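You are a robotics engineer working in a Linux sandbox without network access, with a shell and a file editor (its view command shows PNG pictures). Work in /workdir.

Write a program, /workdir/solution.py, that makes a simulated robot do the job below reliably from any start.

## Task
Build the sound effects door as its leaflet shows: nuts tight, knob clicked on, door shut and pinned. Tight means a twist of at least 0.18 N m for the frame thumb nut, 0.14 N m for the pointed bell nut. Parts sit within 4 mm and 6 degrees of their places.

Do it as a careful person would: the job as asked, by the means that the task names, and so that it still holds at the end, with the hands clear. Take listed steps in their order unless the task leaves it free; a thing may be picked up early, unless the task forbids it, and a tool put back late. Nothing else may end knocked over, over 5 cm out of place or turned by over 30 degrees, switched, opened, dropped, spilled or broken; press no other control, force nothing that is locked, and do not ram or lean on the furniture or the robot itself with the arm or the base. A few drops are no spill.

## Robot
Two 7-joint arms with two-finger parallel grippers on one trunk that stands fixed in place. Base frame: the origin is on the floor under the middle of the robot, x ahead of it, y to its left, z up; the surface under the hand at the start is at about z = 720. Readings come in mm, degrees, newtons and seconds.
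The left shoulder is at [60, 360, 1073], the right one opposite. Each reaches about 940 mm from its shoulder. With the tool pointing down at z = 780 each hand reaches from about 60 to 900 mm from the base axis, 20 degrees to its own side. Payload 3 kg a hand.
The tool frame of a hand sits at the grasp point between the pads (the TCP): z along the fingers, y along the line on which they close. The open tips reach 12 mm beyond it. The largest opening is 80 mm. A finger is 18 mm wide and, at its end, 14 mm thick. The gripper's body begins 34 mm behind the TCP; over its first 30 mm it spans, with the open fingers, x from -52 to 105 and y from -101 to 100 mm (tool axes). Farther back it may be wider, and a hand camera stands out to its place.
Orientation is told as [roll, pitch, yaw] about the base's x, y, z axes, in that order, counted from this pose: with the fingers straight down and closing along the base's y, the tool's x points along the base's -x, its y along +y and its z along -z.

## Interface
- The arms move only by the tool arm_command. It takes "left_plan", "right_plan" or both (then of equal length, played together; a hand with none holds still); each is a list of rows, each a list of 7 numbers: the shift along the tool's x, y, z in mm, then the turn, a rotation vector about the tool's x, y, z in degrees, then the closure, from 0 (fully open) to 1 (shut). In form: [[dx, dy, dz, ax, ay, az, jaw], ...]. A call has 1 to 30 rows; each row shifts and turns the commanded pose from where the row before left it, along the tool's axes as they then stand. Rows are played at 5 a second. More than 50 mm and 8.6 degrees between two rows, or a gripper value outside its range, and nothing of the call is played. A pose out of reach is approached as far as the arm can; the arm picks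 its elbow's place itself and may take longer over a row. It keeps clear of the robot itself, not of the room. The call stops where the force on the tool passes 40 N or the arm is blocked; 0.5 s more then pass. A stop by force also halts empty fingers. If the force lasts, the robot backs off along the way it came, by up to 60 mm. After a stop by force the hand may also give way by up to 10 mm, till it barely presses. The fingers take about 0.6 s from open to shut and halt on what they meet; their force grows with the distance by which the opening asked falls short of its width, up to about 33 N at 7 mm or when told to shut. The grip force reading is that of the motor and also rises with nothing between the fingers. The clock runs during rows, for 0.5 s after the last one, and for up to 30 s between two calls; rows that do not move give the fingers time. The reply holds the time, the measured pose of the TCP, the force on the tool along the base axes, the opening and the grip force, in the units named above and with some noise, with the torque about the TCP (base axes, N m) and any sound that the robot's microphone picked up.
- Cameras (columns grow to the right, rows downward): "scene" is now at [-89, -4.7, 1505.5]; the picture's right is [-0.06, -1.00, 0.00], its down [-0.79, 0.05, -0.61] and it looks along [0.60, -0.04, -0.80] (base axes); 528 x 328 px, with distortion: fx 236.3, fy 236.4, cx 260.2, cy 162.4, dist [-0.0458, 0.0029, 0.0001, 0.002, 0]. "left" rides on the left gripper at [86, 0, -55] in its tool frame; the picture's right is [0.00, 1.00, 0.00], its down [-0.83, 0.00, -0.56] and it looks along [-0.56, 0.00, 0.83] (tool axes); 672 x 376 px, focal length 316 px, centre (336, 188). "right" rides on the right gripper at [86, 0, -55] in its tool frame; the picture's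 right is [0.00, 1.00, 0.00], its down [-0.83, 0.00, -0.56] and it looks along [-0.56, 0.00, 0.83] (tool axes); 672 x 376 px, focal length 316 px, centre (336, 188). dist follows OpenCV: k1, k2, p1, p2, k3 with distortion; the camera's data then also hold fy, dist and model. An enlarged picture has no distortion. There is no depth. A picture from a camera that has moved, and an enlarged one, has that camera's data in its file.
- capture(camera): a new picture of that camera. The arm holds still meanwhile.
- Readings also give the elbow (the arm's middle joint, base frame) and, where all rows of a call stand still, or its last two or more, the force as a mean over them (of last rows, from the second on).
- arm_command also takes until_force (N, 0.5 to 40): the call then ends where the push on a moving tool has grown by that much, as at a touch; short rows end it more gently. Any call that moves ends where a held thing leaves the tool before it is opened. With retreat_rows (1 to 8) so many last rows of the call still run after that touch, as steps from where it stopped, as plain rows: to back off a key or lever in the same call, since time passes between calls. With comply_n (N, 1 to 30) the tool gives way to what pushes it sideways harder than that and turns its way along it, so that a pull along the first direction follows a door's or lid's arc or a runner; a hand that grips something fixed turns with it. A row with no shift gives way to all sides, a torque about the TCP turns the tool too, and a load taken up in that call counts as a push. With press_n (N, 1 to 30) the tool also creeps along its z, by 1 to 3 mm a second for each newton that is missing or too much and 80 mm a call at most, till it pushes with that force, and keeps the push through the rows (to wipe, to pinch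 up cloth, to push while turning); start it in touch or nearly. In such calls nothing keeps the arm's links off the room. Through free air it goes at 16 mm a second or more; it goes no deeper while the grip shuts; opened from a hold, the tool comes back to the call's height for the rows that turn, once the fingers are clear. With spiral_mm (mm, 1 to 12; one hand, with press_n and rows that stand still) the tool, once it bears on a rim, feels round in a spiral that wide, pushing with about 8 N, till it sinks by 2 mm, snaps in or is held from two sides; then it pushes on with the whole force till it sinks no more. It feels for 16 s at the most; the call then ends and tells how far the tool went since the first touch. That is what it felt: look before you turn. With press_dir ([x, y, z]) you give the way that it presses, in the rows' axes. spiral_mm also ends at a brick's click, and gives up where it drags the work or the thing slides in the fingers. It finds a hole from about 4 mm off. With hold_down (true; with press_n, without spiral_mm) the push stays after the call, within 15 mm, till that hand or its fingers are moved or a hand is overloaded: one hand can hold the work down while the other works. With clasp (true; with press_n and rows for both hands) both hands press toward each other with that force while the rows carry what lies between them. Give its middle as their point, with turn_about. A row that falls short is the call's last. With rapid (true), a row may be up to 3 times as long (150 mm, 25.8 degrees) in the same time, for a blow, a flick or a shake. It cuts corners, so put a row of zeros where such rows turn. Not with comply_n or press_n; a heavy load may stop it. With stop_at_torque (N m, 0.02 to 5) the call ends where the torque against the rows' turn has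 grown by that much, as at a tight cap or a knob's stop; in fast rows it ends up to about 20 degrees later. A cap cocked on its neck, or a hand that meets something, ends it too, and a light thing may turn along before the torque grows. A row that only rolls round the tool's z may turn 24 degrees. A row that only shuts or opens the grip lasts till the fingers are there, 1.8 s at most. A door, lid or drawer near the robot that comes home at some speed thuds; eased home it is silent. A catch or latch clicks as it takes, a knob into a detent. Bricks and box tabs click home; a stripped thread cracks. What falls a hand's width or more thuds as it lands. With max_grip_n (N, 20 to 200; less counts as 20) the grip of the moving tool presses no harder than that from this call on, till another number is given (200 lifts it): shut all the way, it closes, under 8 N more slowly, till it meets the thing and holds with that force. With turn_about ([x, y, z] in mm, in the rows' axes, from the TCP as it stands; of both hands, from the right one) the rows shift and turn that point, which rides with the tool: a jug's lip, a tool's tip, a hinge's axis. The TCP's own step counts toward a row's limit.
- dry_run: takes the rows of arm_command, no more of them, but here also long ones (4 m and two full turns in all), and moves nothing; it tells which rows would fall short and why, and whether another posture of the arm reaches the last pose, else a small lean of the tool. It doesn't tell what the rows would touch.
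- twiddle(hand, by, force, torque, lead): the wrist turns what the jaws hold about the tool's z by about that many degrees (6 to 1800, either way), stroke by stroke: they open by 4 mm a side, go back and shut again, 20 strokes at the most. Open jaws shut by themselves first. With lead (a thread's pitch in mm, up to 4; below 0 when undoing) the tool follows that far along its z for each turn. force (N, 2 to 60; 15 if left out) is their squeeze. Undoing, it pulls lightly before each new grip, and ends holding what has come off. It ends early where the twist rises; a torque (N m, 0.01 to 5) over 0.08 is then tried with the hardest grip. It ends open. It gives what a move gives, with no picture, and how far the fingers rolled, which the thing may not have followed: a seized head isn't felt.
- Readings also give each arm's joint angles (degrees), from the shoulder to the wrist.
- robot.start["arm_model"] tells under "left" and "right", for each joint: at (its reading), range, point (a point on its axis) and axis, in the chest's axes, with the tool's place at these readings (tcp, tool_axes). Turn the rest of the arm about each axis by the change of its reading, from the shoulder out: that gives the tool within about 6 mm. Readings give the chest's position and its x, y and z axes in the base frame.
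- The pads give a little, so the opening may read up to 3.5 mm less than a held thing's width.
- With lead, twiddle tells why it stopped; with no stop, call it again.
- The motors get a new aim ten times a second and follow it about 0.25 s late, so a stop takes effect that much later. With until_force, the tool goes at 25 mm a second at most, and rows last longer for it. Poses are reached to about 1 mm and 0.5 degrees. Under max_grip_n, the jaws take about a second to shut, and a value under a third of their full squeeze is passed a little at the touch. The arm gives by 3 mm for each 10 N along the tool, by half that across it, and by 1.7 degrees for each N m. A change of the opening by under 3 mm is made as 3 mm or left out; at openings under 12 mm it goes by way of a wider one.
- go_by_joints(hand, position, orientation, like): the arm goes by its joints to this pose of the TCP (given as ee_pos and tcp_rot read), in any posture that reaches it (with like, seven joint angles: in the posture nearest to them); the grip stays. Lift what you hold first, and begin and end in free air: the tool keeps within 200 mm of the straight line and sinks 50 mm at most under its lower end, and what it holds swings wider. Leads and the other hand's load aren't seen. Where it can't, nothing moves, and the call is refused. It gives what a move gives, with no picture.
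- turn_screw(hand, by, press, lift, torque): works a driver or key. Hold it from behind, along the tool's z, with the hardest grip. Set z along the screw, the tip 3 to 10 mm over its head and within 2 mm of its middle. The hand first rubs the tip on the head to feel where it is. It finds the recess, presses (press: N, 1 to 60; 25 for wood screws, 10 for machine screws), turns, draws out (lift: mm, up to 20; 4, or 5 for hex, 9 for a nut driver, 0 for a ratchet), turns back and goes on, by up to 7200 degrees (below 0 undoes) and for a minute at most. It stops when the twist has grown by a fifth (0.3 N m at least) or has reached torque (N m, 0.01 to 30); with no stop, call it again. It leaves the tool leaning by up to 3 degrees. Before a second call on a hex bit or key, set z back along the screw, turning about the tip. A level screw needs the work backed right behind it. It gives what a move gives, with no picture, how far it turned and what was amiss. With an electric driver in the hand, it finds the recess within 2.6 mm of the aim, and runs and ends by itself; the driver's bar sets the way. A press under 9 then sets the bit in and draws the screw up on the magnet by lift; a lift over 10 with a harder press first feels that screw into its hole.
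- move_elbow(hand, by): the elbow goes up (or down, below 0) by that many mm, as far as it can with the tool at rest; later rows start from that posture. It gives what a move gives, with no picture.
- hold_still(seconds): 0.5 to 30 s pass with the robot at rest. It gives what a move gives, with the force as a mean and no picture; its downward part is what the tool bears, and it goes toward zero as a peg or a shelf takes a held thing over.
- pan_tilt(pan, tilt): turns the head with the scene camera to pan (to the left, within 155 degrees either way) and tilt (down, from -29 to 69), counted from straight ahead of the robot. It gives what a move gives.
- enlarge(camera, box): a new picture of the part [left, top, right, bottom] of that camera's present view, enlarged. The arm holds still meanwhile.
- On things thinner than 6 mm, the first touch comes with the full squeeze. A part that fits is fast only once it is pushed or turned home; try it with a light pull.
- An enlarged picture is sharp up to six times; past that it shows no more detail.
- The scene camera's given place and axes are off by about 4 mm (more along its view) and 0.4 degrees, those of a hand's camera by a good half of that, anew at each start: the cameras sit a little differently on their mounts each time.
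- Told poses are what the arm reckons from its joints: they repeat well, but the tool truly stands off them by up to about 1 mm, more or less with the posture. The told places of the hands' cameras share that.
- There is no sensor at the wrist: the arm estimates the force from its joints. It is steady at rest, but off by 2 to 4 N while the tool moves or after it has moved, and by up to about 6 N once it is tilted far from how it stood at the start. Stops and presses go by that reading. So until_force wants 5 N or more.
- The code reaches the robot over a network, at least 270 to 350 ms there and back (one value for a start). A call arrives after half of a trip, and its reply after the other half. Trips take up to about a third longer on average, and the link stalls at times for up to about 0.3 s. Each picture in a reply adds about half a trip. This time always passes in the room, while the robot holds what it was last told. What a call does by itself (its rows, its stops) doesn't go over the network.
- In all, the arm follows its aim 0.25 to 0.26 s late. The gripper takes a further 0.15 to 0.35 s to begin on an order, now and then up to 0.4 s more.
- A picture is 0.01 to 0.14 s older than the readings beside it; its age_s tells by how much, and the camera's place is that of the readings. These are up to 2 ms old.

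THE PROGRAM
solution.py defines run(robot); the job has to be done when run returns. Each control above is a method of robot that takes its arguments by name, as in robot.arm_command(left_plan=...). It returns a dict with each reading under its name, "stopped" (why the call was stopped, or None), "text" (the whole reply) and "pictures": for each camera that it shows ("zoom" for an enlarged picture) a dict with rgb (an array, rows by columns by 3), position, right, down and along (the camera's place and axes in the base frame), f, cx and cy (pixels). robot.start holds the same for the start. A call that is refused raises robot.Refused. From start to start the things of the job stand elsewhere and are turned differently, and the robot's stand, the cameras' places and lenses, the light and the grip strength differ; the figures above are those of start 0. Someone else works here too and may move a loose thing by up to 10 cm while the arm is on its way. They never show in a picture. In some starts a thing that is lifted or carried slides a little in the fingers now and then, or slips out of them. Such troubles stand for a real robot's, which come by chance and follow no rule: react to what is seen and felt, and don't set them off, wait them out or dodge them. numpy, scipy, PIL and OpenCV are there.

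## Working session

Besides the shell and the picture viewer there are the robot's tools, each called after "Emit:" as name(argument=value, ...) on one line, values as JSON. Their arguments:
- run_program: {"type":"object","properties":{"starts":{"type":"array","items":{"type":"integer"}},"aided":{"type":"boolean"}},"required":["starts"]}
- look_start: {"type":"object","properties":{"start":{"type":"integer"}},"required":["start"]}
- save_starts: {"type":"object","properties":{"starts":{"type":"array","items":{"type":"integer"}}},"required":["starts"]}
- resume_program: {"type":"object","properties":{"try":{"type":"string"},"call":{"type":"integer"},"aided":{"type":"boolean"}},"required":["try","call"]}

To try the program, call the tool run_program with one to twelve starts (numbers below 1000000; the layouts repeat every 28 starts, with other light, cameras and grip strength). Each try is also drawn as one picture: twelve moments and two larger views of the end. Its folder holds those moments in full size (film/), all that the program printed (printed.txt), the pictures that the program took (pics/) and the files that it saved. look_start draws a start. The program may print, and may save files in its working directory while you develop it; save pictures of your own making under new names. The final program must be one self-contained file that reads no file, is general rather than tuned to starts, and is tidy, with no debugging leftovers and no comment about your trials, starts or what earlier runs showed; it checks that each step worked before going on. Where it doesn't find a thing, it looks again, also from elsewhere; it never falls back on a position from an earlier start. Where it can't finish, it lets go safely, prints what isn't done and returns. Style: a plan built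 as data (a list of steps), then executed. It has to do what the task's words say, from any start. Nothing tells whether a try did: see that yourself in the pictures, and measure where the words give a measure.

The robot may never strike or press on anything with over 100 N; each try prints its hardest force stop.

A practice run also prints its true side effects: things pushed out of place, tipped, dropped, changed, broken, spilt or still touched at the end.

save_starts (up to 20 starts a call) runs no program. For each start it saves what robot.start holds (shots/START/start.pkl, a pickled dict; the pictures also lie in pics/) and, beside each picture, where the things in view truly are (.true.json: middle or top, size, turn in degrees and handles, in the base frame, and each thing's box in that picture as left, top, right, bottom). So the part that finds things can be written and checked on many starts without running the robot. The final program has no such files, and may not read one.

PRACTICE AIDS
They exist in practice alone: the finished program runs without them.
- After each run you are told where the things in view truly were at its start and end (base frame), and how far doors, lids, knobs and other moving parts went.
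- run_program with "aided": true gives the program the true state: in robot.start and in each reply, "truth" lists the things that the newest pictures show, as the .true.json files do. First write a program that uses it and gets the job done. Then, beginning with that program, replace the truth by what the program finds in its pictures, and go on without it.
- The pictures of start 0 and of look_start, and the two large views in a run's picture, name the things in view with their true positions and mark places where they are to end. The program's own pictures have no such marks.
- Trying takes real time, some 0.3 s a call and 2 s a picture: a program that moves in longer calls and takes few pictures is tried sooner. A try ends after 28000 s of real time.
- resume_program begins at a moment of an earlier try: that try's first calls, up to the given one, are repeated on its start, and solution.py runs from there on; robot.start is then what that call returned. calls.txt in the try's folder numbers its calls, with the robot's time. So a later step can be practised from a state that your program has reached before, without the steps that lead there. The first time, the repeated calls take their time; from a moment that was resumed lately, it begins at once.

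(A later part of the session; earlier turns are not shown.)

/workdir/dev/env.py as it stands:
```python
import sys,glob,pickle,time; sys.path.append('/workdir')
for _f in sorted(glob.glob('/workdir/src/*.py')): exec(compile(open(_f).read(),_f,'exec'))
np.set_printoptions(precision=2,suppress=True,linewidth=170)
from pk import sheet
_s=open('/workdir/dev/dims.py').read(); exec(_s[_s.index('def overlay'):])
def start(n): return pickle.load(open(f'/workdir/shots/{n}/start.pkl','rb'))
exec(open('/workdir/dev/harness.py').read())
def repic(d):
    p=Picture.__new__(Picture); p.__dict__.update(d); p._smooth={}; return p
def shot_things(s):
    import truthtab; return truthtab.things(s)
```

```bash
cd /workdir && wc -l src/* dev/*.py && cat build.sh && cat src/00_head.py src/10_geometry.py src/20_shapes.py
```

```text
    16 src/00_head.py
    73 src/10_geometry.py
   151 src/20_shapes.py
   163 src/30_parts.py
    74 src/40_picture.py
   125 src/45_fit.py
   184 src/47_find.py
   185 src/50_kinematics.py
    85 src/55_grips.py
   202 src/60_arm.py
   123 src/70_cell.py
   242 src/75_choice.py
   249 src/80_skills.py
    59 src/90_plan.py
    34 dev/a1.py
    37 dev/c1.py
    11 dev/c2.py
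    32 dev/c3.py
    22 dev/c4.py
    12 dev/c5.py
    76 dev/dims.py
    22 dev/e1.py
    14 dev/e2.py
    37 dev/e3.py
    30 dev/e4.py
    49 dev/e5.py
    23 dev/e6.py
    10 dev/e7.py
    28 dev/e8.py
     8 dev/ed.py
    11 dev/env.py
    17 dev/g1.py
    94 dev/harness.py
     8 dev/lg.py
    48 dev/lib0.py
    28 dev/m5.py
    29 dev/m6.py
    78 dev/model0.py
    11 dev/ov.py
    21 dev/p1.py
    19 dev/p2.py
    18 dev/p3.py
     3 dev/resume.py
     6 dev/s1.py
    27 dev/vm.py
  2794 total
#!/bin/bash
cd /workdir; cat src/*.py > solution.py
if [ -n "$1" ]; then cat dev/harness.py "$@" >> solution.py; fi
python3 -m py_compile solution.py
"""Builds the sound effects door as its leaflet shows.

Lengths are in mm and angles in degrees; poses are 4x4 matrices in the base frame.
Seen from the front of the finished door, a part's x points right, y back and z up.
"""
import contextlib
import functools
import itertools
from dataclasses import dataclass

import cv2
import numpy as np
from scipy.sparse.csgraph import dijkstra
from scipy.spatial import cKDTree
from scipy.spatial.transform import Rotation


# ---------------------------------------------------------------- geometry

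X, Y, Z = np.eye(3)
TABLE_Z = 720.0
TOOL_DOWN = np.diag([-1.0, 1.0, -1.0, 1.0])


def unit(v):
    v = np.asarray(v, float)
    return v / np.maximum(np.linalg.norm(v, axis=-1, keepdims=True), 1e-12)


def dot(a, b):
    return np.einsum("...i,...i->...", a, b)


def frame(rotation=np.eye(3), position=(0, 0, 0)):
    pose = np.eye(4)
    pose[:3, :3], pose[:3, 3] = rotation, position
    return pose


def shift(*xyz):
    return frame(position=xyz[0] if len(xyz) == 1 else xyz)


def turn(axis, degrees):
    return frame(Rotation.from_rotvec(unit(axis) * degrees, degrees=True).as_matrix())


def inv(pose):
    return frame(pose[:3, :3].T, -pose[:3, :3].T @ pose[:3, 3])


def apply(pose, points):
    return np.asarray(points, float) @ pose[:3, :3].T + pose[:3, 3]


def twist(pose):
    """A pose as its shift and its rotation vector."""
    return np.r_[pose[:3, 3], Rotation.from_matrix(pose[:3, :3]).as_rotvec(degrees=True)]


def from_twist(six):
    return frame(Rotation.from_rotvec(six[3:], degrees=True).as_matrix(), six[:3])


def gap(a, b):
    """The distance and the angle between two poses."""
    step = twist(inv(a) @ b)
    return np.linalg.norm(step[:3]), np.linalg.norm(step[3:])


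def angle_between(a, b):
    return np.degrees(np.arccos(np.clip(dot(unit(a), unit(b)), -1, 1)))


def align(a, b):
    """The smallest turn that takes direction a to direction b."""
    axis = np.cross(a, b)
    if np.linalg.norm(axis) < 1e-9:
        axis = np.cross(a, X if abs(unit(a)[0]) < 0.9 else Y)
    return turn(axis, angle_between(a, b))


def heading(degrees):
    return np.array([np.cos(np.radians(degrees)), np.sin(np.radians(degrees)), 0.0])


def azimuth(v):
    return np.degrees(np.arctan2(v[1], v[0]))


# ---------------------------------------------------------------- shapes


class Shape:
    """A rigid thing made of boxes, turned bodies and flat outlines.

    An edge sample holds its point, its tangent, the normals of the two faces that
    meet there, the radius by which it is rounded and whether it shows as a crease.
    A solid holds its pose, its half size and whether it is round about its z.
    """

    PITCH = 0.8

    def __init__(self):
        self.edges = np.zeros((0, 14))
        self.cones = []
        self.solids = []

    def _add(self, points, tangents, normal1, normal2, rounding, crease):
        columns = [points, tangents, normal1, normal2, [rounding, crease]]
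        rows = [np.broadcast_to(c, (len(points), np.shape(c)[-1])) for c in columns]
        self.edges = np.vstack([self.edges, np.hstack(rows)])

    def line(self, a, b, normal1, normal2, rounding=0.0, crease=1.0):
        length = np.linalg.norm(b - a)
        if length > 2.0:
            along = np.arange(0.8, length - 0.7, self.PITCH)[:, None]
            self._add(a + along * unit(b - a), unit(b - a), normal1, normal2, rounding, crease)
        return self

    def box(self, low, high, rounding=0.0, at=np.eye(4), edges=True):
        low, high = np.array(low, float), np.array(high, float)
        pose, half = at @ shift((low + high) / 2), (high - low) / 2
        self.solids.append((pose, half, False))
        axes, inner = pose[:3, :3].T, half - rounding
        for i, s, t in itertools.product(range(3 if edges else 0), (-1, 1), (-1, 1)):
            j, k = (i + 1) % 3, (i + 2) % 3
            middle = pose[:3, 3] + s * inner[j] * axes[j] + t * inner[k] * axes[k]
            self.line(middle - inner[i] * axes[i], middle + inner[i] * axes[i],
                      s * axes[j], t * axes[k], rounding, 0.4 if rounding else 1.0)
        return self

    def outline(self, low, high):
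        """A flat rectangle that faces up or to the front."""
        low, high = np.array(low, float), np.array(high, float)
        normal = Z if low[2] == high[2] else -Y
        across = (high - low) * X
        corners = [low, low + across, high, high - across]
        for a, b in zip(corners, corners[1:] + corners[:1]):
            self.line(a, b, normal, normal)
        return self

    def ring(self, radius, height, normal1=(0, 1), normal2=(0, 1), at=np.eye(4), crease=1.0):
        """A circle round the z of at; the normals are given as (outward, upward)."""
        angles = np.linspace(0, 2 * np.pi, int(2 * np.pi * radius / self.PITCH) + 6, endpoint=False)
        out = np.c_[np.cos(angles), np.sin(angles), 0 * angles] @ at[:3, :3].T
        axis = at[:3, 2]
        self._add(at[:3, 3] + radius * out + height * axis, np.cross(axis, out),
                  normal1[0] * out + normal1[1] * axis, normal2[0] * out + normal2[1] * axis, 0.0, crease)
        return self

    def lathe(self, profile, at=np.eye(4)):
        """A turned body; its profile of (radius, height) runs from the bottom up."""
        profile = np.array(profile, float)
        steps = np.diff(profile, axis=0)
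        normals = [(0, -1), *unit(np.c_[steps[:, 1], -steps[:, 0]]), (0, 1)]
        for (radius, height), below, above in zip(profile, normals, normals[1:]):
            self.ring(radius, height, below, above, at, float(angle_between(below, above) > 55))
        for a, b, normal in zip(profile, profile[1:], normals[1:]):
            if b[1] - a[1] > 0.4:
                self.cones.append((at, a, b, normal))
                radius = (a[0] + b[0]) / 2
                half = np.array([radius, radius, (b[1] - a[1]) / 2])
                self.solids.append((at @ shift(0, 0, (a[1] + b[1]) / 2), half, True))
        return self

    def contour(self, eye):
        """Points, tangents, outward directions and weights of the edges that face the eye."""
        point, tangent, normal1, normal2 = (self.edges[:, i:i + 3] for i in (0, 3, 6, 9))
        sight = unit(eye - point)
        facing1, facing2 = dot(normal1, sight), dot(normal2, sight)
        crease = (facing1 > 0) & (facing2 > 0)
        across = unit(np.cross(tangent, sight))
        across *= np.where(dot(across, normal1 + normal2) < 0, -1, 1)[:, None]
        point = point + self.edges[:, 12:13] * np.where(crease[:, None], unit(normal1 + normal2), across)
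        weight = np.where(crease, self.edges[:, 13], 1.0) * (np.maximum(facing1, facing2) > 0.05)
        weight = weight * (np.abs(dot(tangent, sight)) < 0.97)
        found = [np.c_[point, tangent, weight][weight > 0]]
        for at, a, b, normal in self.cones:
            local = apply(inv(at), eye)
            cosine = (normal @ a - normal[1] * local[2]) / max(normal[0] * np.hypot(*local[:2]), 1e-9)
            length = np.linalg.norm(b - a)
            if abs(cosine) < 0.97 and length > 1.5:
                along = np.arange(0.5, length - 0.4, self.PITCH)[:, None] / length
                for side in (-1, 1):
                    out = heading(azimuth(local) + side * np.degrees(np.arccos(cosine)))
                    ends = apply(at, [a[0] * out + a[1] * Z, b[0] * out + b[1] * Z])
                    run = ends[1] - ends[0]
                    found.append(np.c_[ends[0] + along * run, along * 0 + unit(run), along * 0 + 1])
        found = np.vstack(found)
        return found[:, :3], found[:, 3:6], found[:, 6]

    def placed(self, pose):
        return [(pose @ at, half, is_round) for at, half, is_round in self.solids]


def skin(solids, spacing=5.0):
    """Points all over the surfaces of some solids."""
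    found = [np.zeros((0, 3))]
    for pose, half, is_round in solids:
        ticks = [np.linspace(-h, h, int(2 * h / spacing) + 2) for h in half]
        grid = np.stack(np.meshgrid(*ticks), axis=-1).reshape(-1, 3)
        grid = grid[np.any(np.abs(grid) >= half - 1e-6, axis=1)]
        if is_round:
            grid[:, :2] = unit(grid[:, :2]) * np.abs(grid[:, :2]).max(axis=1, keepdims=True)
        found.append(apply(pose, grid))
    return np.vstack(found)


def distance_to(local, half, is_round):
    """The distance of points, given in a solid's own axes, from that solid (below 0 inside)."""
    over = np.abs(local) - half
    if is_round:
        over = np.stack([np.hypot(local[..., 0], local[..., 1]) - half[0], over[..., 2]], axis=-1)
    return np.linalg.norm(np.maximum(over, 0), axis=-1) + np.minimum(over.max(axis=-1), 0)


def hidden(points, eye, solids, grown=-0.35):
    """Which points a solid hides from the eye."""
    blocked = np.zeros(len(points), bool)
    rays = points - eye
    lengths = np.linalg.norm(rays, axis=1)
    for pose, half, is_round in solids:
        half = np.maximum(half + grown, 0.05)
        to_solid = pose[:3, 3] - eye
        near = np.flatnonzero(to_solid @ to_solid - (rays @ to_solid / lengths) ** 2 < half @ half)
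        if not len(near):
            continue
        origin, ray = apply(inv(pose), eye), rays[near] @ pose[:3, :3] + 1e-9
        first, second = (-half - origin) / ray, (half - origin) / ray
        enter, leave = np.minimum(first, second), np.maximum(first, second)
        if is_round:
            a, b = dot(ray[:, :2], ray[:, :2]), ray[:, :2] @ origin[:2]
            square = b * b - a * (origin[:2] @ origin[:2] - half[0] ** 2)
            root = np.sqrt(np.maximum(square, 0))
            enter[:, :2], leave[:, :2] = ((-b - root) / a)[:, None], ((-b + root) / a)[:, None]
        enter, leave = enter.max(axis=1), leave.min(axis=1)
        blocked[near] |= (enter < leave) & (enter > 0) & (enter < 1)
    return blocked
```

```bash
cd /workdir && cat src/30_parts.py src/40_picture.py src/45_fit.py
```

```text
# ---------------------------------------------------------------- the kit

SOCKET_X, SOCKET_Y = 70.0, 16.1
PLINTH_HEIGHT, POST_HEIGHT, TENON_LENGTH, STUD_TOP = 40.0, 165.2, 32.0, 195.2
PINTLE = np.array([6.0, -22.5, 23.8])
KNUCKLE = np.array([-63.3, -14.55, 20.15])
HINGE_SPACING = 94.35
LATCH_EYE = np.array([-4.0, -27.9, 96.15])
HASP_EYE = np.array([66.35, -19.95, 101.5])
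SPINDLE = shift(30.8, -7.85, 58.15) @ turn(X, 90)
DOOR_BACK = 13.85
DOOR_HEIGHT, LINTEL_HEIGHT, PILLAR_TOP, BELL_STUD_TOP = 157.0, 17.8, 39.3, 53.0
PIN_SHANK, PIN_LENGTH = 26.1, 42.0
DOME_SEAT, DOME_HEIGHT = 23.0, 18.4
LEAFLET_PAGE = shift(0, -94.2, 0) @ turn(X, -28.8)


def plinth_shape():
    shape = Shape().box((-115, -62.5, -38), (115, 62.5, 0), 1.4).outline((-45.1, -52.05, 0.5), (45.1, -21.9, 0.5))
    for x in (-SOCKET_X, SOCKET_X):
        shape.outline((x - 10, SOCKET_Y - 10, 0), (x + 10, SOCKET_Y + 10, 0))
    return shape


def post_shape():
    shape = Shape().box((-14, -14, 0), (14, 14, POST_HEIGHT), 1.0)
    shape.box((-9.9, -9.9, -TENON_LENGTH), (9.9, 9.9, 1), 1.0)
    return shape.lathe([(2.9, POST_HEIGHT), (2.9, STUD_TOP - 1.5), (1.7, STUD_TOP)])


def hinge_post_shape():
    shape = post_shape()
    for low, tip in ((0, 20.2), (HINGE_SPACING, 15.2)):
        at = shift(PINTLE + low * Z)
        shape.box((-13, 7.15, -17), (6.9, 8.5, -0.9), at=at).box((-5.8, -4.9, -6.75), (5.8, 8.5, 0), 0.5, at)
        shape.lathe([(2.5, 0), (2.5, tip - 2), (1.3, tip)], at)
    return shape


def latch_post_shape():
    shape = post_shape().box((-23.1, -0.8, 3.8), (-13, 7, 161.4), 0.7).box((-13, -15, 74.3), (6.8, -14, 96.1))
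    at = shift(LATCH_EYE)
    return shape.lathe([(7.75, -8.1), (7.75, 0)], at).ring(4.7, 0, at=at)


def door_shape():
    shape = Shape().box((-52.6, -6, 0), (52.6, 6, DOOR_HEIGHT), 0.7)
    for low in (0, HINGE_SPACING):
        at = shift(KNUCKLE + low * Z)
        shape.lathe([(6.2, 0), (6.2, 11)], at).ring(3.4, 11, at=at).box((13.3, 6.55, 0.8), (44.1, 9, 11.6), at=at)
    at = shift(HASP_EYE)
    shape.lathe([(7.8, -7), (7.8, 0)], at).ring(4.6, 0, at=at).box((26.7, -8, 92), (52, -5, 103.5))
    return shape.lathe([(11, -2.8), (11, 0)], SPINDLE).lathe([(2.75, 0), (2.75, 8.3), (1.75, 9.3)], SPINDLE)


def lintel_shape():
    shape = Shape().box((-98, -14, 0), (98, 14, LINTEL_HEIGHT))
    for x in (-SOCKET_X, SOCKET_X):
        shape.ring(3.8, LINTEL_HEIGHT, at=shift(x, 0, 0))
    shape.lathe([(6.8, LINTEL_HEIGHT), (6.8, PILLAR_TOP - 1), (5.8, PILLAR_TOP)])
    return shape.lathe([(3, PILLAR_TOP), (3, BELL_STUD_TOP - 1.5), (2, BELL_STUD_TOP)]).ring(2, BELL_STUD_TOP)


def dome_shape():
    shape = Shape().lathe([(25, 0), (25, 9.2), (21.1, 14.8), (11.9, 18.4)]).ring(25, 9.2, (1, 0), (0.8, 0.6))
    return shape.ring(11.9, 18.4).ring(3.1, 18.4, crease=2.0)


def rest_shape():
    shape = Shape().box((-40, -30, 0), (40, 30, 7.2), 0.7)
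    return shape.box((-40, -16.6, 7), (40, -6.85, 23.6), 0.7).box((-40, 6.85, 7), (40, 16.6, 23.6), 0.7)


def leaflet_shape():
    shape = Shape().box((-210, 0, 0), (210, 2, 300), at=LEAFLET_PAGE).box((65, -0.1, 12), (190, 0, 81), at=LEAFLET_PAGE)
    return shape.box((-200, 0, 0), (200, 2, 262), at=shift(0, 94, 0) @ turn(X, 10), edges=False)


SHAPES = {
    "plinth": plinth_shape(),
    "hinge post": hinge_post_shape(),
    "latch post": latch_post_shape(),
    "door": door_shape(),
    "lintel": lintel_shape(),
    "thumb nut": Shape().lathe([(7.7, 0), (7.7, 4.2)]).lathe([(12.9, 4.2), (12.9, 15)]).ring(3.05, 15),
    "bell nut": Shape().lathe([(10.75, 0), (10.75, 14.2), (6.7, 20.4), (0.9, 23.5)]),
    "dome": dome_shape(),
    "knob": Shape().lathe([(7.9, 0), (7.9, 12)]).lathe([(10, 12), (13.45, 13.7), (13.45, 22.5), (12.9, 23.8),
                                                        (8.2, 26.5)]),
    "pin": Shape().lathe([(1.4, 0), (2.8, 4), (2.8, PIN_SHANK)]).lathe([(6.7, PIN_SHANK), (6.7, 40.5),
                                                                        (5.4, PIN_LENGTH)]),
    "door rest": rest_shape(),
    "pin block": Shape().box((-18, -18, 0), (18, 18, 30), 1.0).outline((-3.3, -3.3, 30), (3.3, 3.3, 30)),
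    "leaflet": leaflet_shape(),
}
ROUND = ("thumb nut", "bell nut", "dome", "knob", "pin")


def resting(kind, up, raised=0.0):
    """A part's pose over the spot of the table on which it rests with this direction up."""
    turned = align(up, Z)
    points = apply(turned, skin(SHAPES[kind].solids, 2.0))
    low, high = points.min(axis=0), points.max(axis=0)
    return shift(-(low[0] + high[0]) / 2, -(low[1] + high[1]) / 2, raised - low[2]) @ turned


def on_table(x, y, yaw):
    return shift(x, y, TABLE_Z) @ turn(Z, yaw)


LAID_OUT = {kind: np.eye(4) for kind in SHAPES} | {
    "plinth": shift(0, 0, PLINTH_HEIGHT), "door": shift(0, 0, 8), "pin": resting("pin", Y),
    "hinge post": resting("hinge post", -Y), "latch post": resting("latch post", -Y)}


class Thing:
    """A part of the kit, or something that stands beside it."""

    def __init__(self, name, kind):
        self.name, self.kind, self.shape = name, kind, SHAPES[kind]
        self.skin = skin(self.shape.solids, 10.0 if kind == "leaflet" else 4.0)
        spins = 12 if kind in ROUND else {"lintel": 2, "pin block": 4}.get(kind, 1)
        self.symmetries = np.array([turn(Z, 360 * i / spins) for i in range(spins)])
        self.pose, self.rest = None, LAID_OUT[kind]
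        self.fitted_by = None

    def spot(self):
        """The spot of the table on which it rests."""
        ground = self.pose @ inv(self.rest)
        return on_table(*ground[:2, 3], azimuth(ground[:3, 0]))

    def spin(self, symmetry):
        """Counts its axes anew; it stays as it is."""
        self.pose, self.rest = self.pose @ symmetry, self.rest @ symmetry

    def yaws(self, rest, step):
        """The turns about the vertical that make a difference to it as it rests."""
        return np.arange(0, 360 / len(self.symmetries) if abs(rest[2, 2]) > 0.99 else 360, 90 if self.stands_round(rest) else step)

    def stands_round(self, rest):
        return self.kind in ROUND and abs(rest[2, 2]) > 0.99

    def stencil(self, rest):
        """Points within its painted body and points round it at which the table shows, as it rests on a spot."""
        if self.kind == "leaflet":
            inside = [(x, 0, z) for x in range(-200, 201, 40) for z in range(8, 190, 30) if x < 50 or z > 90]
            around = [(x, 0, z) for x in (-222, 222) for z in range(20, 150, 30)] + [(x, 0, -12) for x in range(-200, 201, 30)]
            return apply(LEAFLET_PAGE, inside), apply(LEAFLET_PAGE, around)
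        body = [(at, np.maximum(half - 1.5, 0.1), is_round) for at, half, is_round in self.shape.solids if half[0] > 5]
        inside = np.random.default_rng(0).permutation(apply(rest, skin(body, 3.0)))[:60]
        outward = np.array([heading(side) for side in range(0, 360, 15)])
        outline = apply(rest, self.skin) * (1, 1, 0)
        rim = outline[np.argmax(outline @ outward.T, axis=0)] + 8 * outward
        lengths = np.r_[0, np.cumsum(np.linalg.norm(np.roll(rim, -1, axis=0) - rim, axis=1))]
        around = [np.interp(np.linspace(0, lengths[-1], 25)[:-1], lengths, [*axis, axis[0]]) for axis in rim.T]
        return inside, np.transpose(around)

    def solids(self):
        return self.shape.placed(self.pose)

    def points(self):
        return apply(self.pose, self.skin)

# ---------------------------------------------------------------- pictures

OVERVIEW_FOCUS = 1000.0


def told_pose(data):
    axes = Rotation.from_matrix(np.array([data["right"], data["down"], data["along"]]).T)
    return frame(axes.as_matrix(), data["position"])


def stitched(tiles):
    """The data of one picture that is pieced together from overlapping enlargements, each with its own exposure."""
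    whole, centre = np.zeros((900, 1500, 3), np.float32), np.array([750, 570])
    for tile in tiles:
        scale = OVERVIEW_FOCUS / tile["f"]
        warp = np.c_[np.eye(2) * scale, centre - 0.5 - np.array([tile["cx"] - 0.5, tile["cy"] - 0.5]) * scale]
        piece = cv2.warpAffine(tile["rgb"], warp, (1500, 900), flags=cv2.INTER_CUBIC) + np.float32(0.1)
        inside = cv2.warpAffine(np.ones(tile["rgb"].shape[:2], np.uint8), warp, (1500, 900))
        inside = cv2.erode(inside, np.ones((7, 7))) > 0
        shared = inside & (whole[..., 1] > 0)
        gain = np.median(whole[shared] / np.maximum(piece[shared], 1)) if shared.any() else 1
        whole[inside & ~shared] = piece[inside & ~shared] * gain
    return {"rgb": np.clip(whole, 0, 255), "f": OVERVIEW_FOCUS, "cx": centre[0], "cy": centre[1]}


class Picture:
    """A picture without distortion.

    Its camera sits at lens on a carrier (a tool, or the head) that stood at stance;
    blockers are the solids of the robot at that moment.
    """

    def __init__(self, data, camera, stance, lens, blockers):
        self.camera, self.stance, self.lens, self.blockers = camera, stance, lens, blockers
        self.rgb, self.eye = data["rgb"], stance @ lens
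        self.f, self.centre = data["f"], np.array([data["cx"], data["cy"]]) - 0.5
        self.size = np.array(self.rgb.shape[1::-1])
        self._smooth = {}

    def project(self, points):
        return self.pixels(apply(inv(self.eye), points))

    def pixels(self, local):
        return local[..., :2] / np.maximum(local[..., 2:], 1.0) * self.f + self.centre

    def shows(self, pixels, border=0):
        return np.all((pixels >= border) & (pixels <= self.size - 1 - border), axis=-1)

    def smooth(self, sigma):
        if sigma not in self._smooth:
            lifted = np.sqrt(self.rgb.astype(np.float32) + 12) * 22
            self._smooth[sigma] = cv2.GaussianBlur(lifted, (0, 0), sigma)
        return self._smooth[sigma]

    def edges_near(self, pixels, normals, reach):
        """Offsets and strengths of the strongest colour steps along each normal."""
        step = max(0.5, reach / 16)
        image = self.smooth(0.7 if step < 1 else 1.4)
        offsets = np.arange(-reach - 2 * step, reach + 2.1 * step, step)
        tangents = normals[:, ::-1] * (1, -1)
        profile = 0
        for slide in (-1.5, 0, 1.5):
            at = (pixels + slide * tangents)[:, None] + offsets[None, :, None] * normals[:, None]
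            profile = profile + cv2.remap(image, at.astype(np.float32), None, cv2.INTER_CUBIC,
                                          borderMode=cv2.BORDER_REPLICATE) / 3
        slope = np.linalg.norm(profile[:, 2:] - profile[:, :-2], axis=2) / (2 * min(step, 1.0))
        before, middle, after = slope[:, :-2], slope[:, 1:-1], slope[:, 2:]
        strength = np.where((middle >= before) & (middle > after), middle, 0)
        between = 0.5 * (after - before) / np.maximum(2 * middle - before - after, 1e-6)
        best = np.argsort(-strength, axis=1)[:, :4]
        found = offsets[2:-2] + step * np.clip(between, -0.5, 0.5)
        return np.take_along_axis(found, best, 1), np.take_along_axis(strength, best, 1)


# ---------------------------------------------------------------- fitting shapes to pictures


class Unknown:
    """A pose to be refined, with the spread (mm, degrees, own axes) of its first guess."""

    def __init__(self, pose, spread):
        self.guess, self.pose = pose, pose
        self.stiffness = np.diag(1 / np.square(np.maximum(spread, 1e-3)))
        self.error = np.array(spread, float)


def chain_pose(chain):
    """The product of a list of poses and unknown poses."""
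    pose = np.eye(4)
    for link in chain:
        pose = pose @ getattr(link, "pose", link)
    return pose


def chain_slopes(chain, points, directions):
    """How far each unknown's twist moves the points along the directions."""
    pose = np.eye(4)
    for link in chain:
        pose = pose @ getattr(link, "pose", link)
        if isinstance(link, Unknown):
            arm, along = apply(inv(pose), points), directions @ pose[:3, :3]
            yield link, np.c_[along, np.radians(np.cross(arm, along))]


class Match:
    """The visible edges of one shape in one picture, and the colour steps found near them."""

    def __init__(self, picture, eye_chain, shape, chain, solids, reach_mm):
        self.picture, self.eye_chain, self.chain = picture, eye_chain, chain
        eye, pose = chain_pose(eye_chain), chain_pose(chain)
        points, tangents, weights = shape.contour(apply(inv(pose), eye[:3, 3]))
        local = apply(inv(eye) @ pose, points)
        keep = np.flatnonzero((local[:, 2] > 20) & picture.shows(picture.pixels(local), 5))
        self.mm = np.median(local[keep, 2]) / picture.f if len(keep) else 1.0
        stride = max(1, int(3 * self.mm / Shape.PITCH), len(keep) // 700)
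        keep = keep[::stride]
        keep = keep[~hidden(apply(pose, points[keep]), eye[:3, 3], solids)]
        self.points, self.weights = points[keep], weights[keep]
        if len(keep):
            self.origins = picture.pixels(local[keep])
            ahead = picture.pixels(apply(inv(eye) @ pose, self.points + 0.1 * tangents[keep]))
            self.normals = unit(ahead - self.origins)[:, ::-1] * (1, -1)
            self.reach = float(np.clip(reach_mm / self.mm, 2.5, 48))
            self.offsets, strengths = picture.edges_near(self.origins, self.normals, self.reach)
            self.trust = strengths ** 2 / (strengths ** 2 + 25) * (strengths > 2.5)
            self.trust *= np.sqrt(strengths / np.maximum(strengths[:, :1], 1e-6))

    def misses(self):
        """How far (pixels) each found step lies from where its edge is now expected."""
        local = apply(inv(chain_pose(self.eye_chain)) @ chain_pose(self.chain), self.points)
        moved = dot(self.picture.pixels(local) - self.origins, self.normals)
        return self.offsets - moved[:, None], local

    def equations(self, narrowing):
        misses, local = self.misses()
        width = max(self.reach * narrowing, 0.8, 0.12 / self.mm)
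        fits = self.trust / (1 + (misses / width) ** 2) ** 2
        pick = np.argmax(fits, axis=1)[:, None]
        miss, weight = np.take_along_axis(misses, pick, 1)[:, 0], np.take_along_axis(fits, pick, 1)[:, 0]
        eye, pose = chain_pose(self.eye_chain), chain_pose(self.chain)
        per_mm = np.c_[self.normals, -dot(self.normals, local[:, :2]) / local[:, 2]] * self.picture.f / local[:, 2:]
        points, directions = apply(pose, self.points), per_mm @ eye[:3, :3].T
        slopes = [*chain_slopes(self.chain, points, directions),
                  *chain_slopes(self.eye_chain, points, -directions)]
        noise = 0.4 + 0.15 / self.mm
        return slopes, miss, weight * self.weights * min(1.0, 150 / len(miss)) / noise ** 2

    def biases(self):
        """The errors (pixels) that all samples share: small shifts of the outline, and its swelling."""
        outward = self.origins - self.origins.mean(axis=0)
        swell = dot(outward, self.normals) / max(np.sqrt(dot(outward, outward).mean()), 1.0)
        return np.c_[0.08 * self.normals, 0.25 * swell] / self.mm

    def agreement(self):
        """The weight of the edges that were found where expected, and of all edges."""
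        close = np.abs(self.misses()[0]) < max(1.0, 0.35 / self.mm)
        return self.weights @ np.any(close & (self.trust > 0.3), axis=1), self.weights.sum()


def fit(views, items, blockers=(), reaches=(5, 2.5, 1.2, 0.8)):
    """Refines all unknown poses so that the shapes' edges lie on the pictures' edges.

    views holds (picture, chain of its camera, solids that hide things in it alone, own items),
    items holds (shape, chain). Returns for each item the share of its edges that were found.
    """
    chains = [v[1] for v in views] + [c for v in views for _, c in v[3]] + [c for _, c in items]
    unknowns = list({id(u): u for chain in chains for u in chain if isinstance(u, Unknown)}.values())
    column = {id(u): slice(6 * i, 6 * i + 6) for i, u in enumerate(unknowns)}
    for reach in reaches:
        solids = list(blockers) + [s for shape, chain in items for s in shape.placed(chain_pose(chain))]
        matches = [(i, Match(picture, eye_chain, shape, chain, solids + extra, reach))
                   for picture, eye_chain, extra, own in views
                   for i, (shape, chain) in enumerate(list(items) + list(own))]
        matches = [(i, match) for i, match in matches if len(match.points)]
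        for narrowing in (0.8, 0.5, 0.35, 0.25, 0.2, 0.2):
            normal, pull = np.zeros((6 * len(unknowns),) * 2), np.zeros(6 * len(unknowns))
            for u in unknowns:
                normal[column[id(u)], column[id(u)]] = u.stiffness
                pull[column[id(u)]] = -u.stiffness @ twist(inv(u.guess) @ u.pose)
            for _, match in matches:
                slopes, miss, weight = match.equations(narrowing)
                rows = np.zeros((len(miss), len(pull)))
                for u, slope in slopes:
                    rows[:, column[id(u)]] += slope
                biases = match.biases()
                shared = biases.T * weight
                weighted = rows.T * weight - (shared @ rows).T @ np.linalg.solve(np.eye(3) + shared @ biases, shared)
                normal += weighted @ rows
                pull += weighted @ miss
            step = np.linalg.solve(normal, pull)
            for u in unknowns:
                u.pose = u.pose @ from_twist(step[column[id(u)]])
    errors = np.sqrt(np.diag(np.linalg.inv(normal)))
    for u in unknowns:
        u.error = errors[column[id(u)]]
    totals = [sum((np.array(m.agreement()) for j, m in matches if j == i), np.zeros(2)) for i in range(len(items))]
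    return [found / max(expected, 10.0) for found, expected in totals]
```

```bash
cd /workdir && cat src/47_find.py dev/c3.py dev/ov.py
```

```text
# ---------------------------------------------------------------- finding things by colour and outline

ANY = (-999, 999)
TEAK, BEECH = (ANY, (0, 59), (0.2, 9)), (ANY, (55, 86), (0.22, 9))
PAINTS = {  # ranges of lightness, hue and saturation, all counted from the table's own colour
    "table": ((-0.7, 0.3), ANY, (-1, 0.045)),
    "plain": ((-0.8, 9), ANY, (-1, 0.22)),
    "leaflet": ((0.1, 9), ANY, (0.03, 0.2)),
    "plinth": TEAK, "door rest": TEAK, "pin block": TEAK,
    "hinge post": BEECH, "latch post": BEECH, "lintel": BEECH,
    "door": ((-9, -0.2), (68, 175), (0.18, 9)),
    "bell nut": (ANY, (68, 90), (0.5, 9)),
    "pin": (ANY, (-15, 25), (0.4, 9)),
    "thumb nut": ((-9, -0.4), ANY, (-1, 0.2)),
    "knob": ((-0.15, 9), (0, 110), (0.045, 0.2)),
    "dome": ((-0.8, 9), (0, 110), (0.03, 0.2)),
}


def ground(middle, radius, spacing):
    """Points of the table's plane within a circle."""
    ticks = np.arange(-radius, radius + 1, spacing)
    x, y = (axis.ravel() for axis in np.meshgrid(ticks, ticks))
    return np.c_[x + middle[0], y + middle[1], 0 * x + TABLE_Z][np.hypot(x, y) <= radius]


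class Search:
    """Looks for things that rest on the table in one picture. The given points lie mostly on the bare table."""

    def __init__(self, picture, bare):
        self.picture, self.maps = picture, {}
        logs = np.log(cv2.GaussianBlur(picture.rgb.astype(np.float32), (0, 0), 1.2) + 6)
        tints = np.dstack([logs.mean(axis=2), logs[..., 0] - logs[..., 1], logs[..., 1] - logs[..., 2]])
        bare = bare[~hidden(bare, picture.eye[:3, 3], picture.blockers)]
        samples = np.array([self.read(tint, bare, np.nan) for tint in tints.transpose(2, 0, 1)]).T
        samples = np.vstack([samples[np.isfinite(samples[:, 0])], [[4.8, 0.03, 0.05]] * 20])
        for _ in range(2):
            off_colour = np.hypot(*(samples - np.median(samples, axis=0)).T[1:])
            samples = samples[np.argsort(off_colour)[:len(samples) * 2 // 3]]
        light, red, yellow = (tints - np.median(samples, axis=0)).transpose(2, 0, 1)
        self.measures = light, np.degrees(np.arctan2(yellow, red)), np.hypot(red, yellow)

    def read(self, image, points, beyond):
        """The image's values where the points show."""
        return self.lookup(image, apply(inv(self.picture.eye), points), beyond)

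    def lookup(self, image, local, beyond):
        pixels = np.where(local[..., 2:] > 20, self.picture.pixels(local), -1).astype(np.float32)
        rows = np.resize(pixels, (pixels.size // 2048 + 1, 1024, 2))
        values = cv2.remap(image.astype(np.float32, copy=False), rows, None, cv2.INTER_NEAREST, borderValue=beyond)
        return values.ravel()[:pixels.size // 2].reshape(pixels.shape[:-1])

    def painted(self, kind):
        """For each pixel, from 0 to 1, how well it matches the paint of this kind of thing."""
        if kind not in self.maps:
            margins = [np.minimum(measure - low, high - measure) / softness
                       for measure, (low, high), softness in zip(self.measures, PAINTS[kind], (0.2, 6, 0.03))]
            self.maps[kind] = np.clip(np.min(margins, axis=0) + 0.5, 0, 1).astype(np.float32)
        return self.maps[kind]

    def edge_distances(self):
        """For each of eight directions, how far every pixel is from an edge that runs about that way."""
        slopes = [cv2.Sobel(self.picture.smooth(1.0), cv2.CV_32F, *order) for order in ((1, 0), (0, 1))]
        strongest = np.hypot(*slopes).argmax(axis=2)[..., None]
        across, down = (np.take_along_axis(slope, strongest, 2)[..., 0] for slope in slopes)
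        edges, bins = cv2.Canny(np.int16(across), np.int16(down), 16, 34, L2gradient=True) > 0, np.arctan2(down, across) * 8 / np.pi
        return [cv2.distanceTransform(np.uint8(~(edges & (np.abs((bins - k + 4) % 8 - 4) < 0.9))), cv2.DIST_L2, 3)
                for k in range(8)]

    def colour_scores(self, stencil, kind, places, yaw):
        """How well a thing at each place would cover its paint, with the bare table round it."""
        to_eye, paint = inv(self.picture.eye), self.painted(kind)
        local = np.float32(apply(to_eye, places))[:, None]
        inside, around = (local + np.float32(points @ (to_eye @ turn(Z, yaw))[:3, :3].T) for points in stencil)
        return (self.lookup(paint, inside, 0.4).mean(axis=1)
                + 0.3 * self.lookup(self.painted("table") - paint, around, 0).mean(axis=1))

    def outline_scores(self, shape, pose, moves, tolerance, solids):
        """How near to the picture's edges the shape's edges would lie after each move."""
        eye = self.picture.eye
        points, tangents, _ = shape.contour(apply(inv(pose), eye[:3, 3]))
        few = slice(None, None, len(points) // 160 + 1)
        points, ahead = apply(pose, points[few]), apply(pose, points[few] + tangents[few])
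        seen = ~hidden(points, eye[:3, 3], shape.placed(pose) + solids)
        points, run = points[seen], self.picture.project(ahead[seen]) - self.picture.project(points[seen])
        bins = np.rint(np.arctan2(run[:, 0], -run[:, 1]) * 8 / np.pi) % 8
        local, reach = np.float32(apply(inv(eye), points + moves[:, None])), tolerance * self.picture.f
        misses = [self.lookup(self.edge_distances[k], local[:, bins == k], np.nan) * local[:, bins == k, 2] / reach
                  for k in range(8)]
        return np.nan_to_num(np.maximum(1 - np.hstack(misses), 0), nan=0.4).sum(axis=1) / max(len(points), 30)

    def guesses(self, thing, rest, area, solids):
        """The likeliest spots of a thing, first by its paint and then by its outline, and how coarse they are."""
        stencil, eye = thing.stencil(rest), self.picture.eye[:3, 3]
        size = np.linalg.norm(stencil[1], axis=1).max()
        spacing = float(np.clip(size / 9, 3, 14))
        yaws, places = thing.yaws(rest, 4 if size > 200 else 6 if size > 60 else 10), area(spacing)
        centres = places + stencil[0][:, 2].mean() * Z
        to_paint = self.read(cv2.distanceTransform(np.uint8(self.painted(thing.kind) < 0.7), cv2.DIST_L2, 3), centres, 0)
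        near = to_paint * np.linalg.norm(centres - eye, axis=1) / self.picture.f < size / 2
        places = places[near][~hidden(centres[near], eye, solids)]
        scores, spots = np.array([self.colour_scores(stencil, thing.kind, places, yaw) for yaw in yaws]), []
        least, moves = max(0.45, scores.max(initial=0) - 0.35), ground((0, 0), 3.5 * spacing, spacing / 2) - TABLE_Z * Z
        for _ in range(10):
            if scores.max(initial=0) <= least:
                break
            place = places[scores.max(axis=0).argmax()]
            close = np.linalg.norm(places - place, axis=1) < 3.2 * spacing
            by_yaw, cases = scores[:, close].max(axis=1), []
            for yaw in yaws[by_yaw > by_yaw.max() - 0.25]:
                both = (self.colour_scores(stencil, thing.kind, place + moves, yaw) / 2 + self.outline_scores(
                    thing.shape, on_table(*place[:2], yaw) @ rest, moves, spacing * 0.8, solids))
                cases.append((both.max(), on_table(*(place + moves[both.argmax()])[:2], yaw)))
            spots += sorted(cases, key=lambda case: -case[0])[:3]
            scores[:, close] = 0
        return [spot for _, spot in sorted(spots, key=lambda case: -case[0])[:7]], spacing

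    def judge(self, thing, rest, spot, spacing, solids):
        """The pose that a guess refines to, and from 0 to 1 how well the picture bears it out."""
        chain = [Unknown(spot, (spacing, spacing, 1, 0.1, 0.1, 8)), rest]
        view = (self.picture, [self.picture.eye], self.picture.blockers, [])
        share, = fit([view], [(thing.shape, chain)], solids, np.maximum(np.multiply((0.6, 0.3, 0.15, 0), spacing), 1.2))
        inside = apply(chain[0].pose, thing.stencil(rest)[0])
        paint = self.read(self.painted(thing.kind), inside, np.nan)
        paint = paint[np.isfinite(paint) & ~hidden(inside, self.picture.eye[:3, 3], solids + self.picture.blockers)]
        return share * min(1.0, 0.25 + paint.sum() / max(len(paint), len(inside) / 3)), chain_pose(chain)

    def find(self, thing, rests, middle, radius, others, table=None):
        """The best of the places within a circle at which the thing is seen: its score, pose and rest."""
        solids, found = [solid for other in others for solid in other.solids()], [(0.0, None, None)]
        taken = cKDTree(np.vstack([other.points()[:, :2] for other in others] + [[0, 0]]))

        def area(spacing):
            places = ground(middle, radius, spacing)
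            places = places[table.margin(places) > -30] if table else places
            return places[taken.query(places[:, :2], distance_upper_bound=9)[0] > 8]

        for rest in rests:
            spots, spacing = self.guesses(thing, rest, area, solids)
            for spot in spots:
                score, pose = self.judge(thing, rest, spot, spacing, solids)
                if not any(overlaps(apply(pose, thing.skin[::3]), solid) for solid in solids):
                    found.append((score, pose, rest))
        self.found = sorted(found, key=lambda case: -case[0])
        return max(found, key=lambda case: case[0])


def overlaps(points, solid):
    pose, half, is_round = solid
    return distance_to(apply(inv(pose), points), half, is_round).min() < -3


class Table:
    """How far the table reaches, and what stands on it that is no part of the job."""

    CELL, CORNER, CELLS = 4.0, np.array([100.0, -1100.0]), (350, 550)

    def __init__(self, search):
        self.search, self.clutter = search, np.zeros((0, 3))
        x, y = np.indices(self.CELLS) * self.CELL + self.CORNER[:, None, None]
        self.grid = np.dstack([x, y, 0 * x + TABLE_Z])
        grey = cv2.morphologyEx(np.uint8(search.read(search.painted("table"), self.grid, 0) > 0.5),
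                                cv2.MORPH_OPEN, np.ones((4, 4)))
        _, labels, stats, _ = cv2.connectedComponentsWithStats(grey, connectivity=4)
        largest = np.uint8(labels == 1 + np.argmax(stats[1:, cv2.CC_STAT_AREA], keepdims=True))
        top = cv2.fillConvexPoly(0 * grey, cv2.convexHull(cv2.findNonZero(largest)), 1)
        self.margins = self.CELL * (cv2.distanceTransform(top, cv2.DIST_L2, 3) - cv2.distanceTransform(1 - top, cv2.DIST_L2, 3))

    def margin(self, points):
        """How far inside the table's edge the points lie."""
        cells = np.clip(np.rint((points[..., :2] - self.CORNER) / self.CELL), 0, np.subtract(self.CELLS, 1)).astype(int)
        return self.margins[cells[..., 0], cells[..., 1]]

    def note_clutter(self, solids):
        """Whatever is coloured or dark beside the known solids counts as a heap, the wider the higher."""
        picture = self.search.picture
        taken = (self.search.read(self.search.painted("plain"), self.grid, 1) < 0.5) & (self.margins > 25)
        taken[taken] = ~hidden(self.grid[taken], picture.eye[:3, 3], solids + picture.blockers, 12)
        taken = cv2.morphologyEx(np.uint8(taken), cv2.MORPH_CLOSE, np.ones((4, 4)))
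        heights = 8 + 1.5 * self.CELL * cv2.distanceTransform(taken, cv2.DIST_L2, 3)
        self.clutter = (self.grid + heights[..., None] * Z)[taken > 0][::2]
exec(open('/workdir/dev/ov.py').read())
ORDER=['plinth','door','hinge post','latch post','lintel','leaflet','pin block','first nut','second nut','bell nut','pin','knob','dome']
I=[]
for d in OVERS:
    if sys.argv[1:] and d[-2:] not in sys.argv[1:]: continue
    p,T,st=load_over(d); e=told_pose(st['pictures']['scene']); look=e[:3,3]+e[:3,2]*(720-e[2,3])/e[2,2]
    t0=time.process_time(); S=Search(p,ground(look,220,6)); c=Cell(type('F',(),dict(start=st))); out=[]; tb=Table(S)
    for n in ORDER:
        t=c[n]; t1=time.process_time()
        if n=='leaflet':
            err=Unknown(np.eye(4),(4,4,5,.4,.4,.4)); ch=[[Unknown(k.spot(),(12,12,.3,.1,.1,3)),k.rest] for k in c.known()]
            fit([(p,[p.eye,err],p.blockers,[])],[(k.shape,h) for k,h in zip(c.known(),ch)],reaches=(4,2,1.2))
            for k,h in zip(c.known(),ch): k.pose=chain_pose(h)
            p.eye=p.eye@err.pose; c['door rest'].pose=c['door'].spot()
        sc,pose,rest=S.find(t,[t.rest],look+(100,0,0),600,c.known(),tb)
        if pose is None: out.append(f'{n[:5]} NONE'); continue
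        t.pose=pose
        tr=[T[m] for m in T if kind_of(m)==t.kind]
        err=min([np.linalg.norm(P[:2,3]-pose[:2,3]) for P in tr],default=-1)
        ang=min([angle_between(P[:3,2 if t.kind in ROUND or 'post' in n else 0],pose[:3,2 if t.kind in ROUND or 'post' in n else 0]) for P in tr],default=0)
        if n in('lintel','door rest'): ang=min(ang,180-ang)
        if n=='pin block': ang=0
        other=[s for s,P,_ in S.found if P is not None and (np.linalg.norm(P[:2,3]-pose[:2,3])>10 or (n in('plinth','door','pin') and angle_between(P[:3,0]+P[:3,2],pose[:3,0]+pose[:3,2])>20))]
        out.append(f'{n[:5]} {sc:.2f}/{max(other,default=0):.2f}'[:].replace('0.','.')+(f' BAD {err:.0f} {ang:.0f}' if err>22 or ang>5 else '')+(f' {time.process_time()-t1:.0f}s' if time.process_time()-t1>3.5 else ''))
    print(d[-2:],' | '.join(out),'%.0fs'%(time.process_time()-t0),flush=True)
    tb.note_clutter([s for k in c.known() for s in k.solids()])
    im=np.ascontiguousarray(p.rgb[:,:,::-1].astype(np.uint8))
    for pts,col in[(tb.grid[np.abs(tb.margins)<5],(0,255,0)),(tb.clutter*(1,1,0)+720*Z,(0,0,255))]+[(k.points()[::4],(255,255,0)) for k in c.known()]:
        for q in p.project(pts).round().astype(int): cv2.circle(im,tuple(q),1,col,-1)
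    I.append(cv2.resize(im,None,fx=.44,fy=.44,interpolation=cv2.INTER_AREA))
while len(I)%3: I.append(I[0]*0)
cv2.imwrite(f'v/a{sys.argv[1] if sys.argv[1:] else ""}.png',np.vstack([np.hstack(I[i:i+3]) for i in range(0,len(I),3)]))
exec(open('/workdir/dev/env.py').read())
import json
def load_over(d):
    D=pickle.load(open(d+'/over.pkl','rb')); p=repic(D['pic']); tiles=[]
    for f in sorted(glob.glob(d+'/pics/*zoom.json'))[:9]:
        t=json.load(open(f)); t['rgb']=cv2.imread(f[:-4]+'png')[:,:,::-1].copy(); tiles.append(t)
    p=Picture(stitched(tiles),'scene',p.stance,p.lens,p.blockers)
    s=int(d.split('start')[1]); T=true_poses(shot_things(s%28)); T.update(true_poses(D['truth']))
    return p,T,D['start']
OVERS=sorted(glob.glob('/workdir/runs/024_start*'))
def kind_of(n): return 'thumb nut' if n in('first nut','second nut') else n
```

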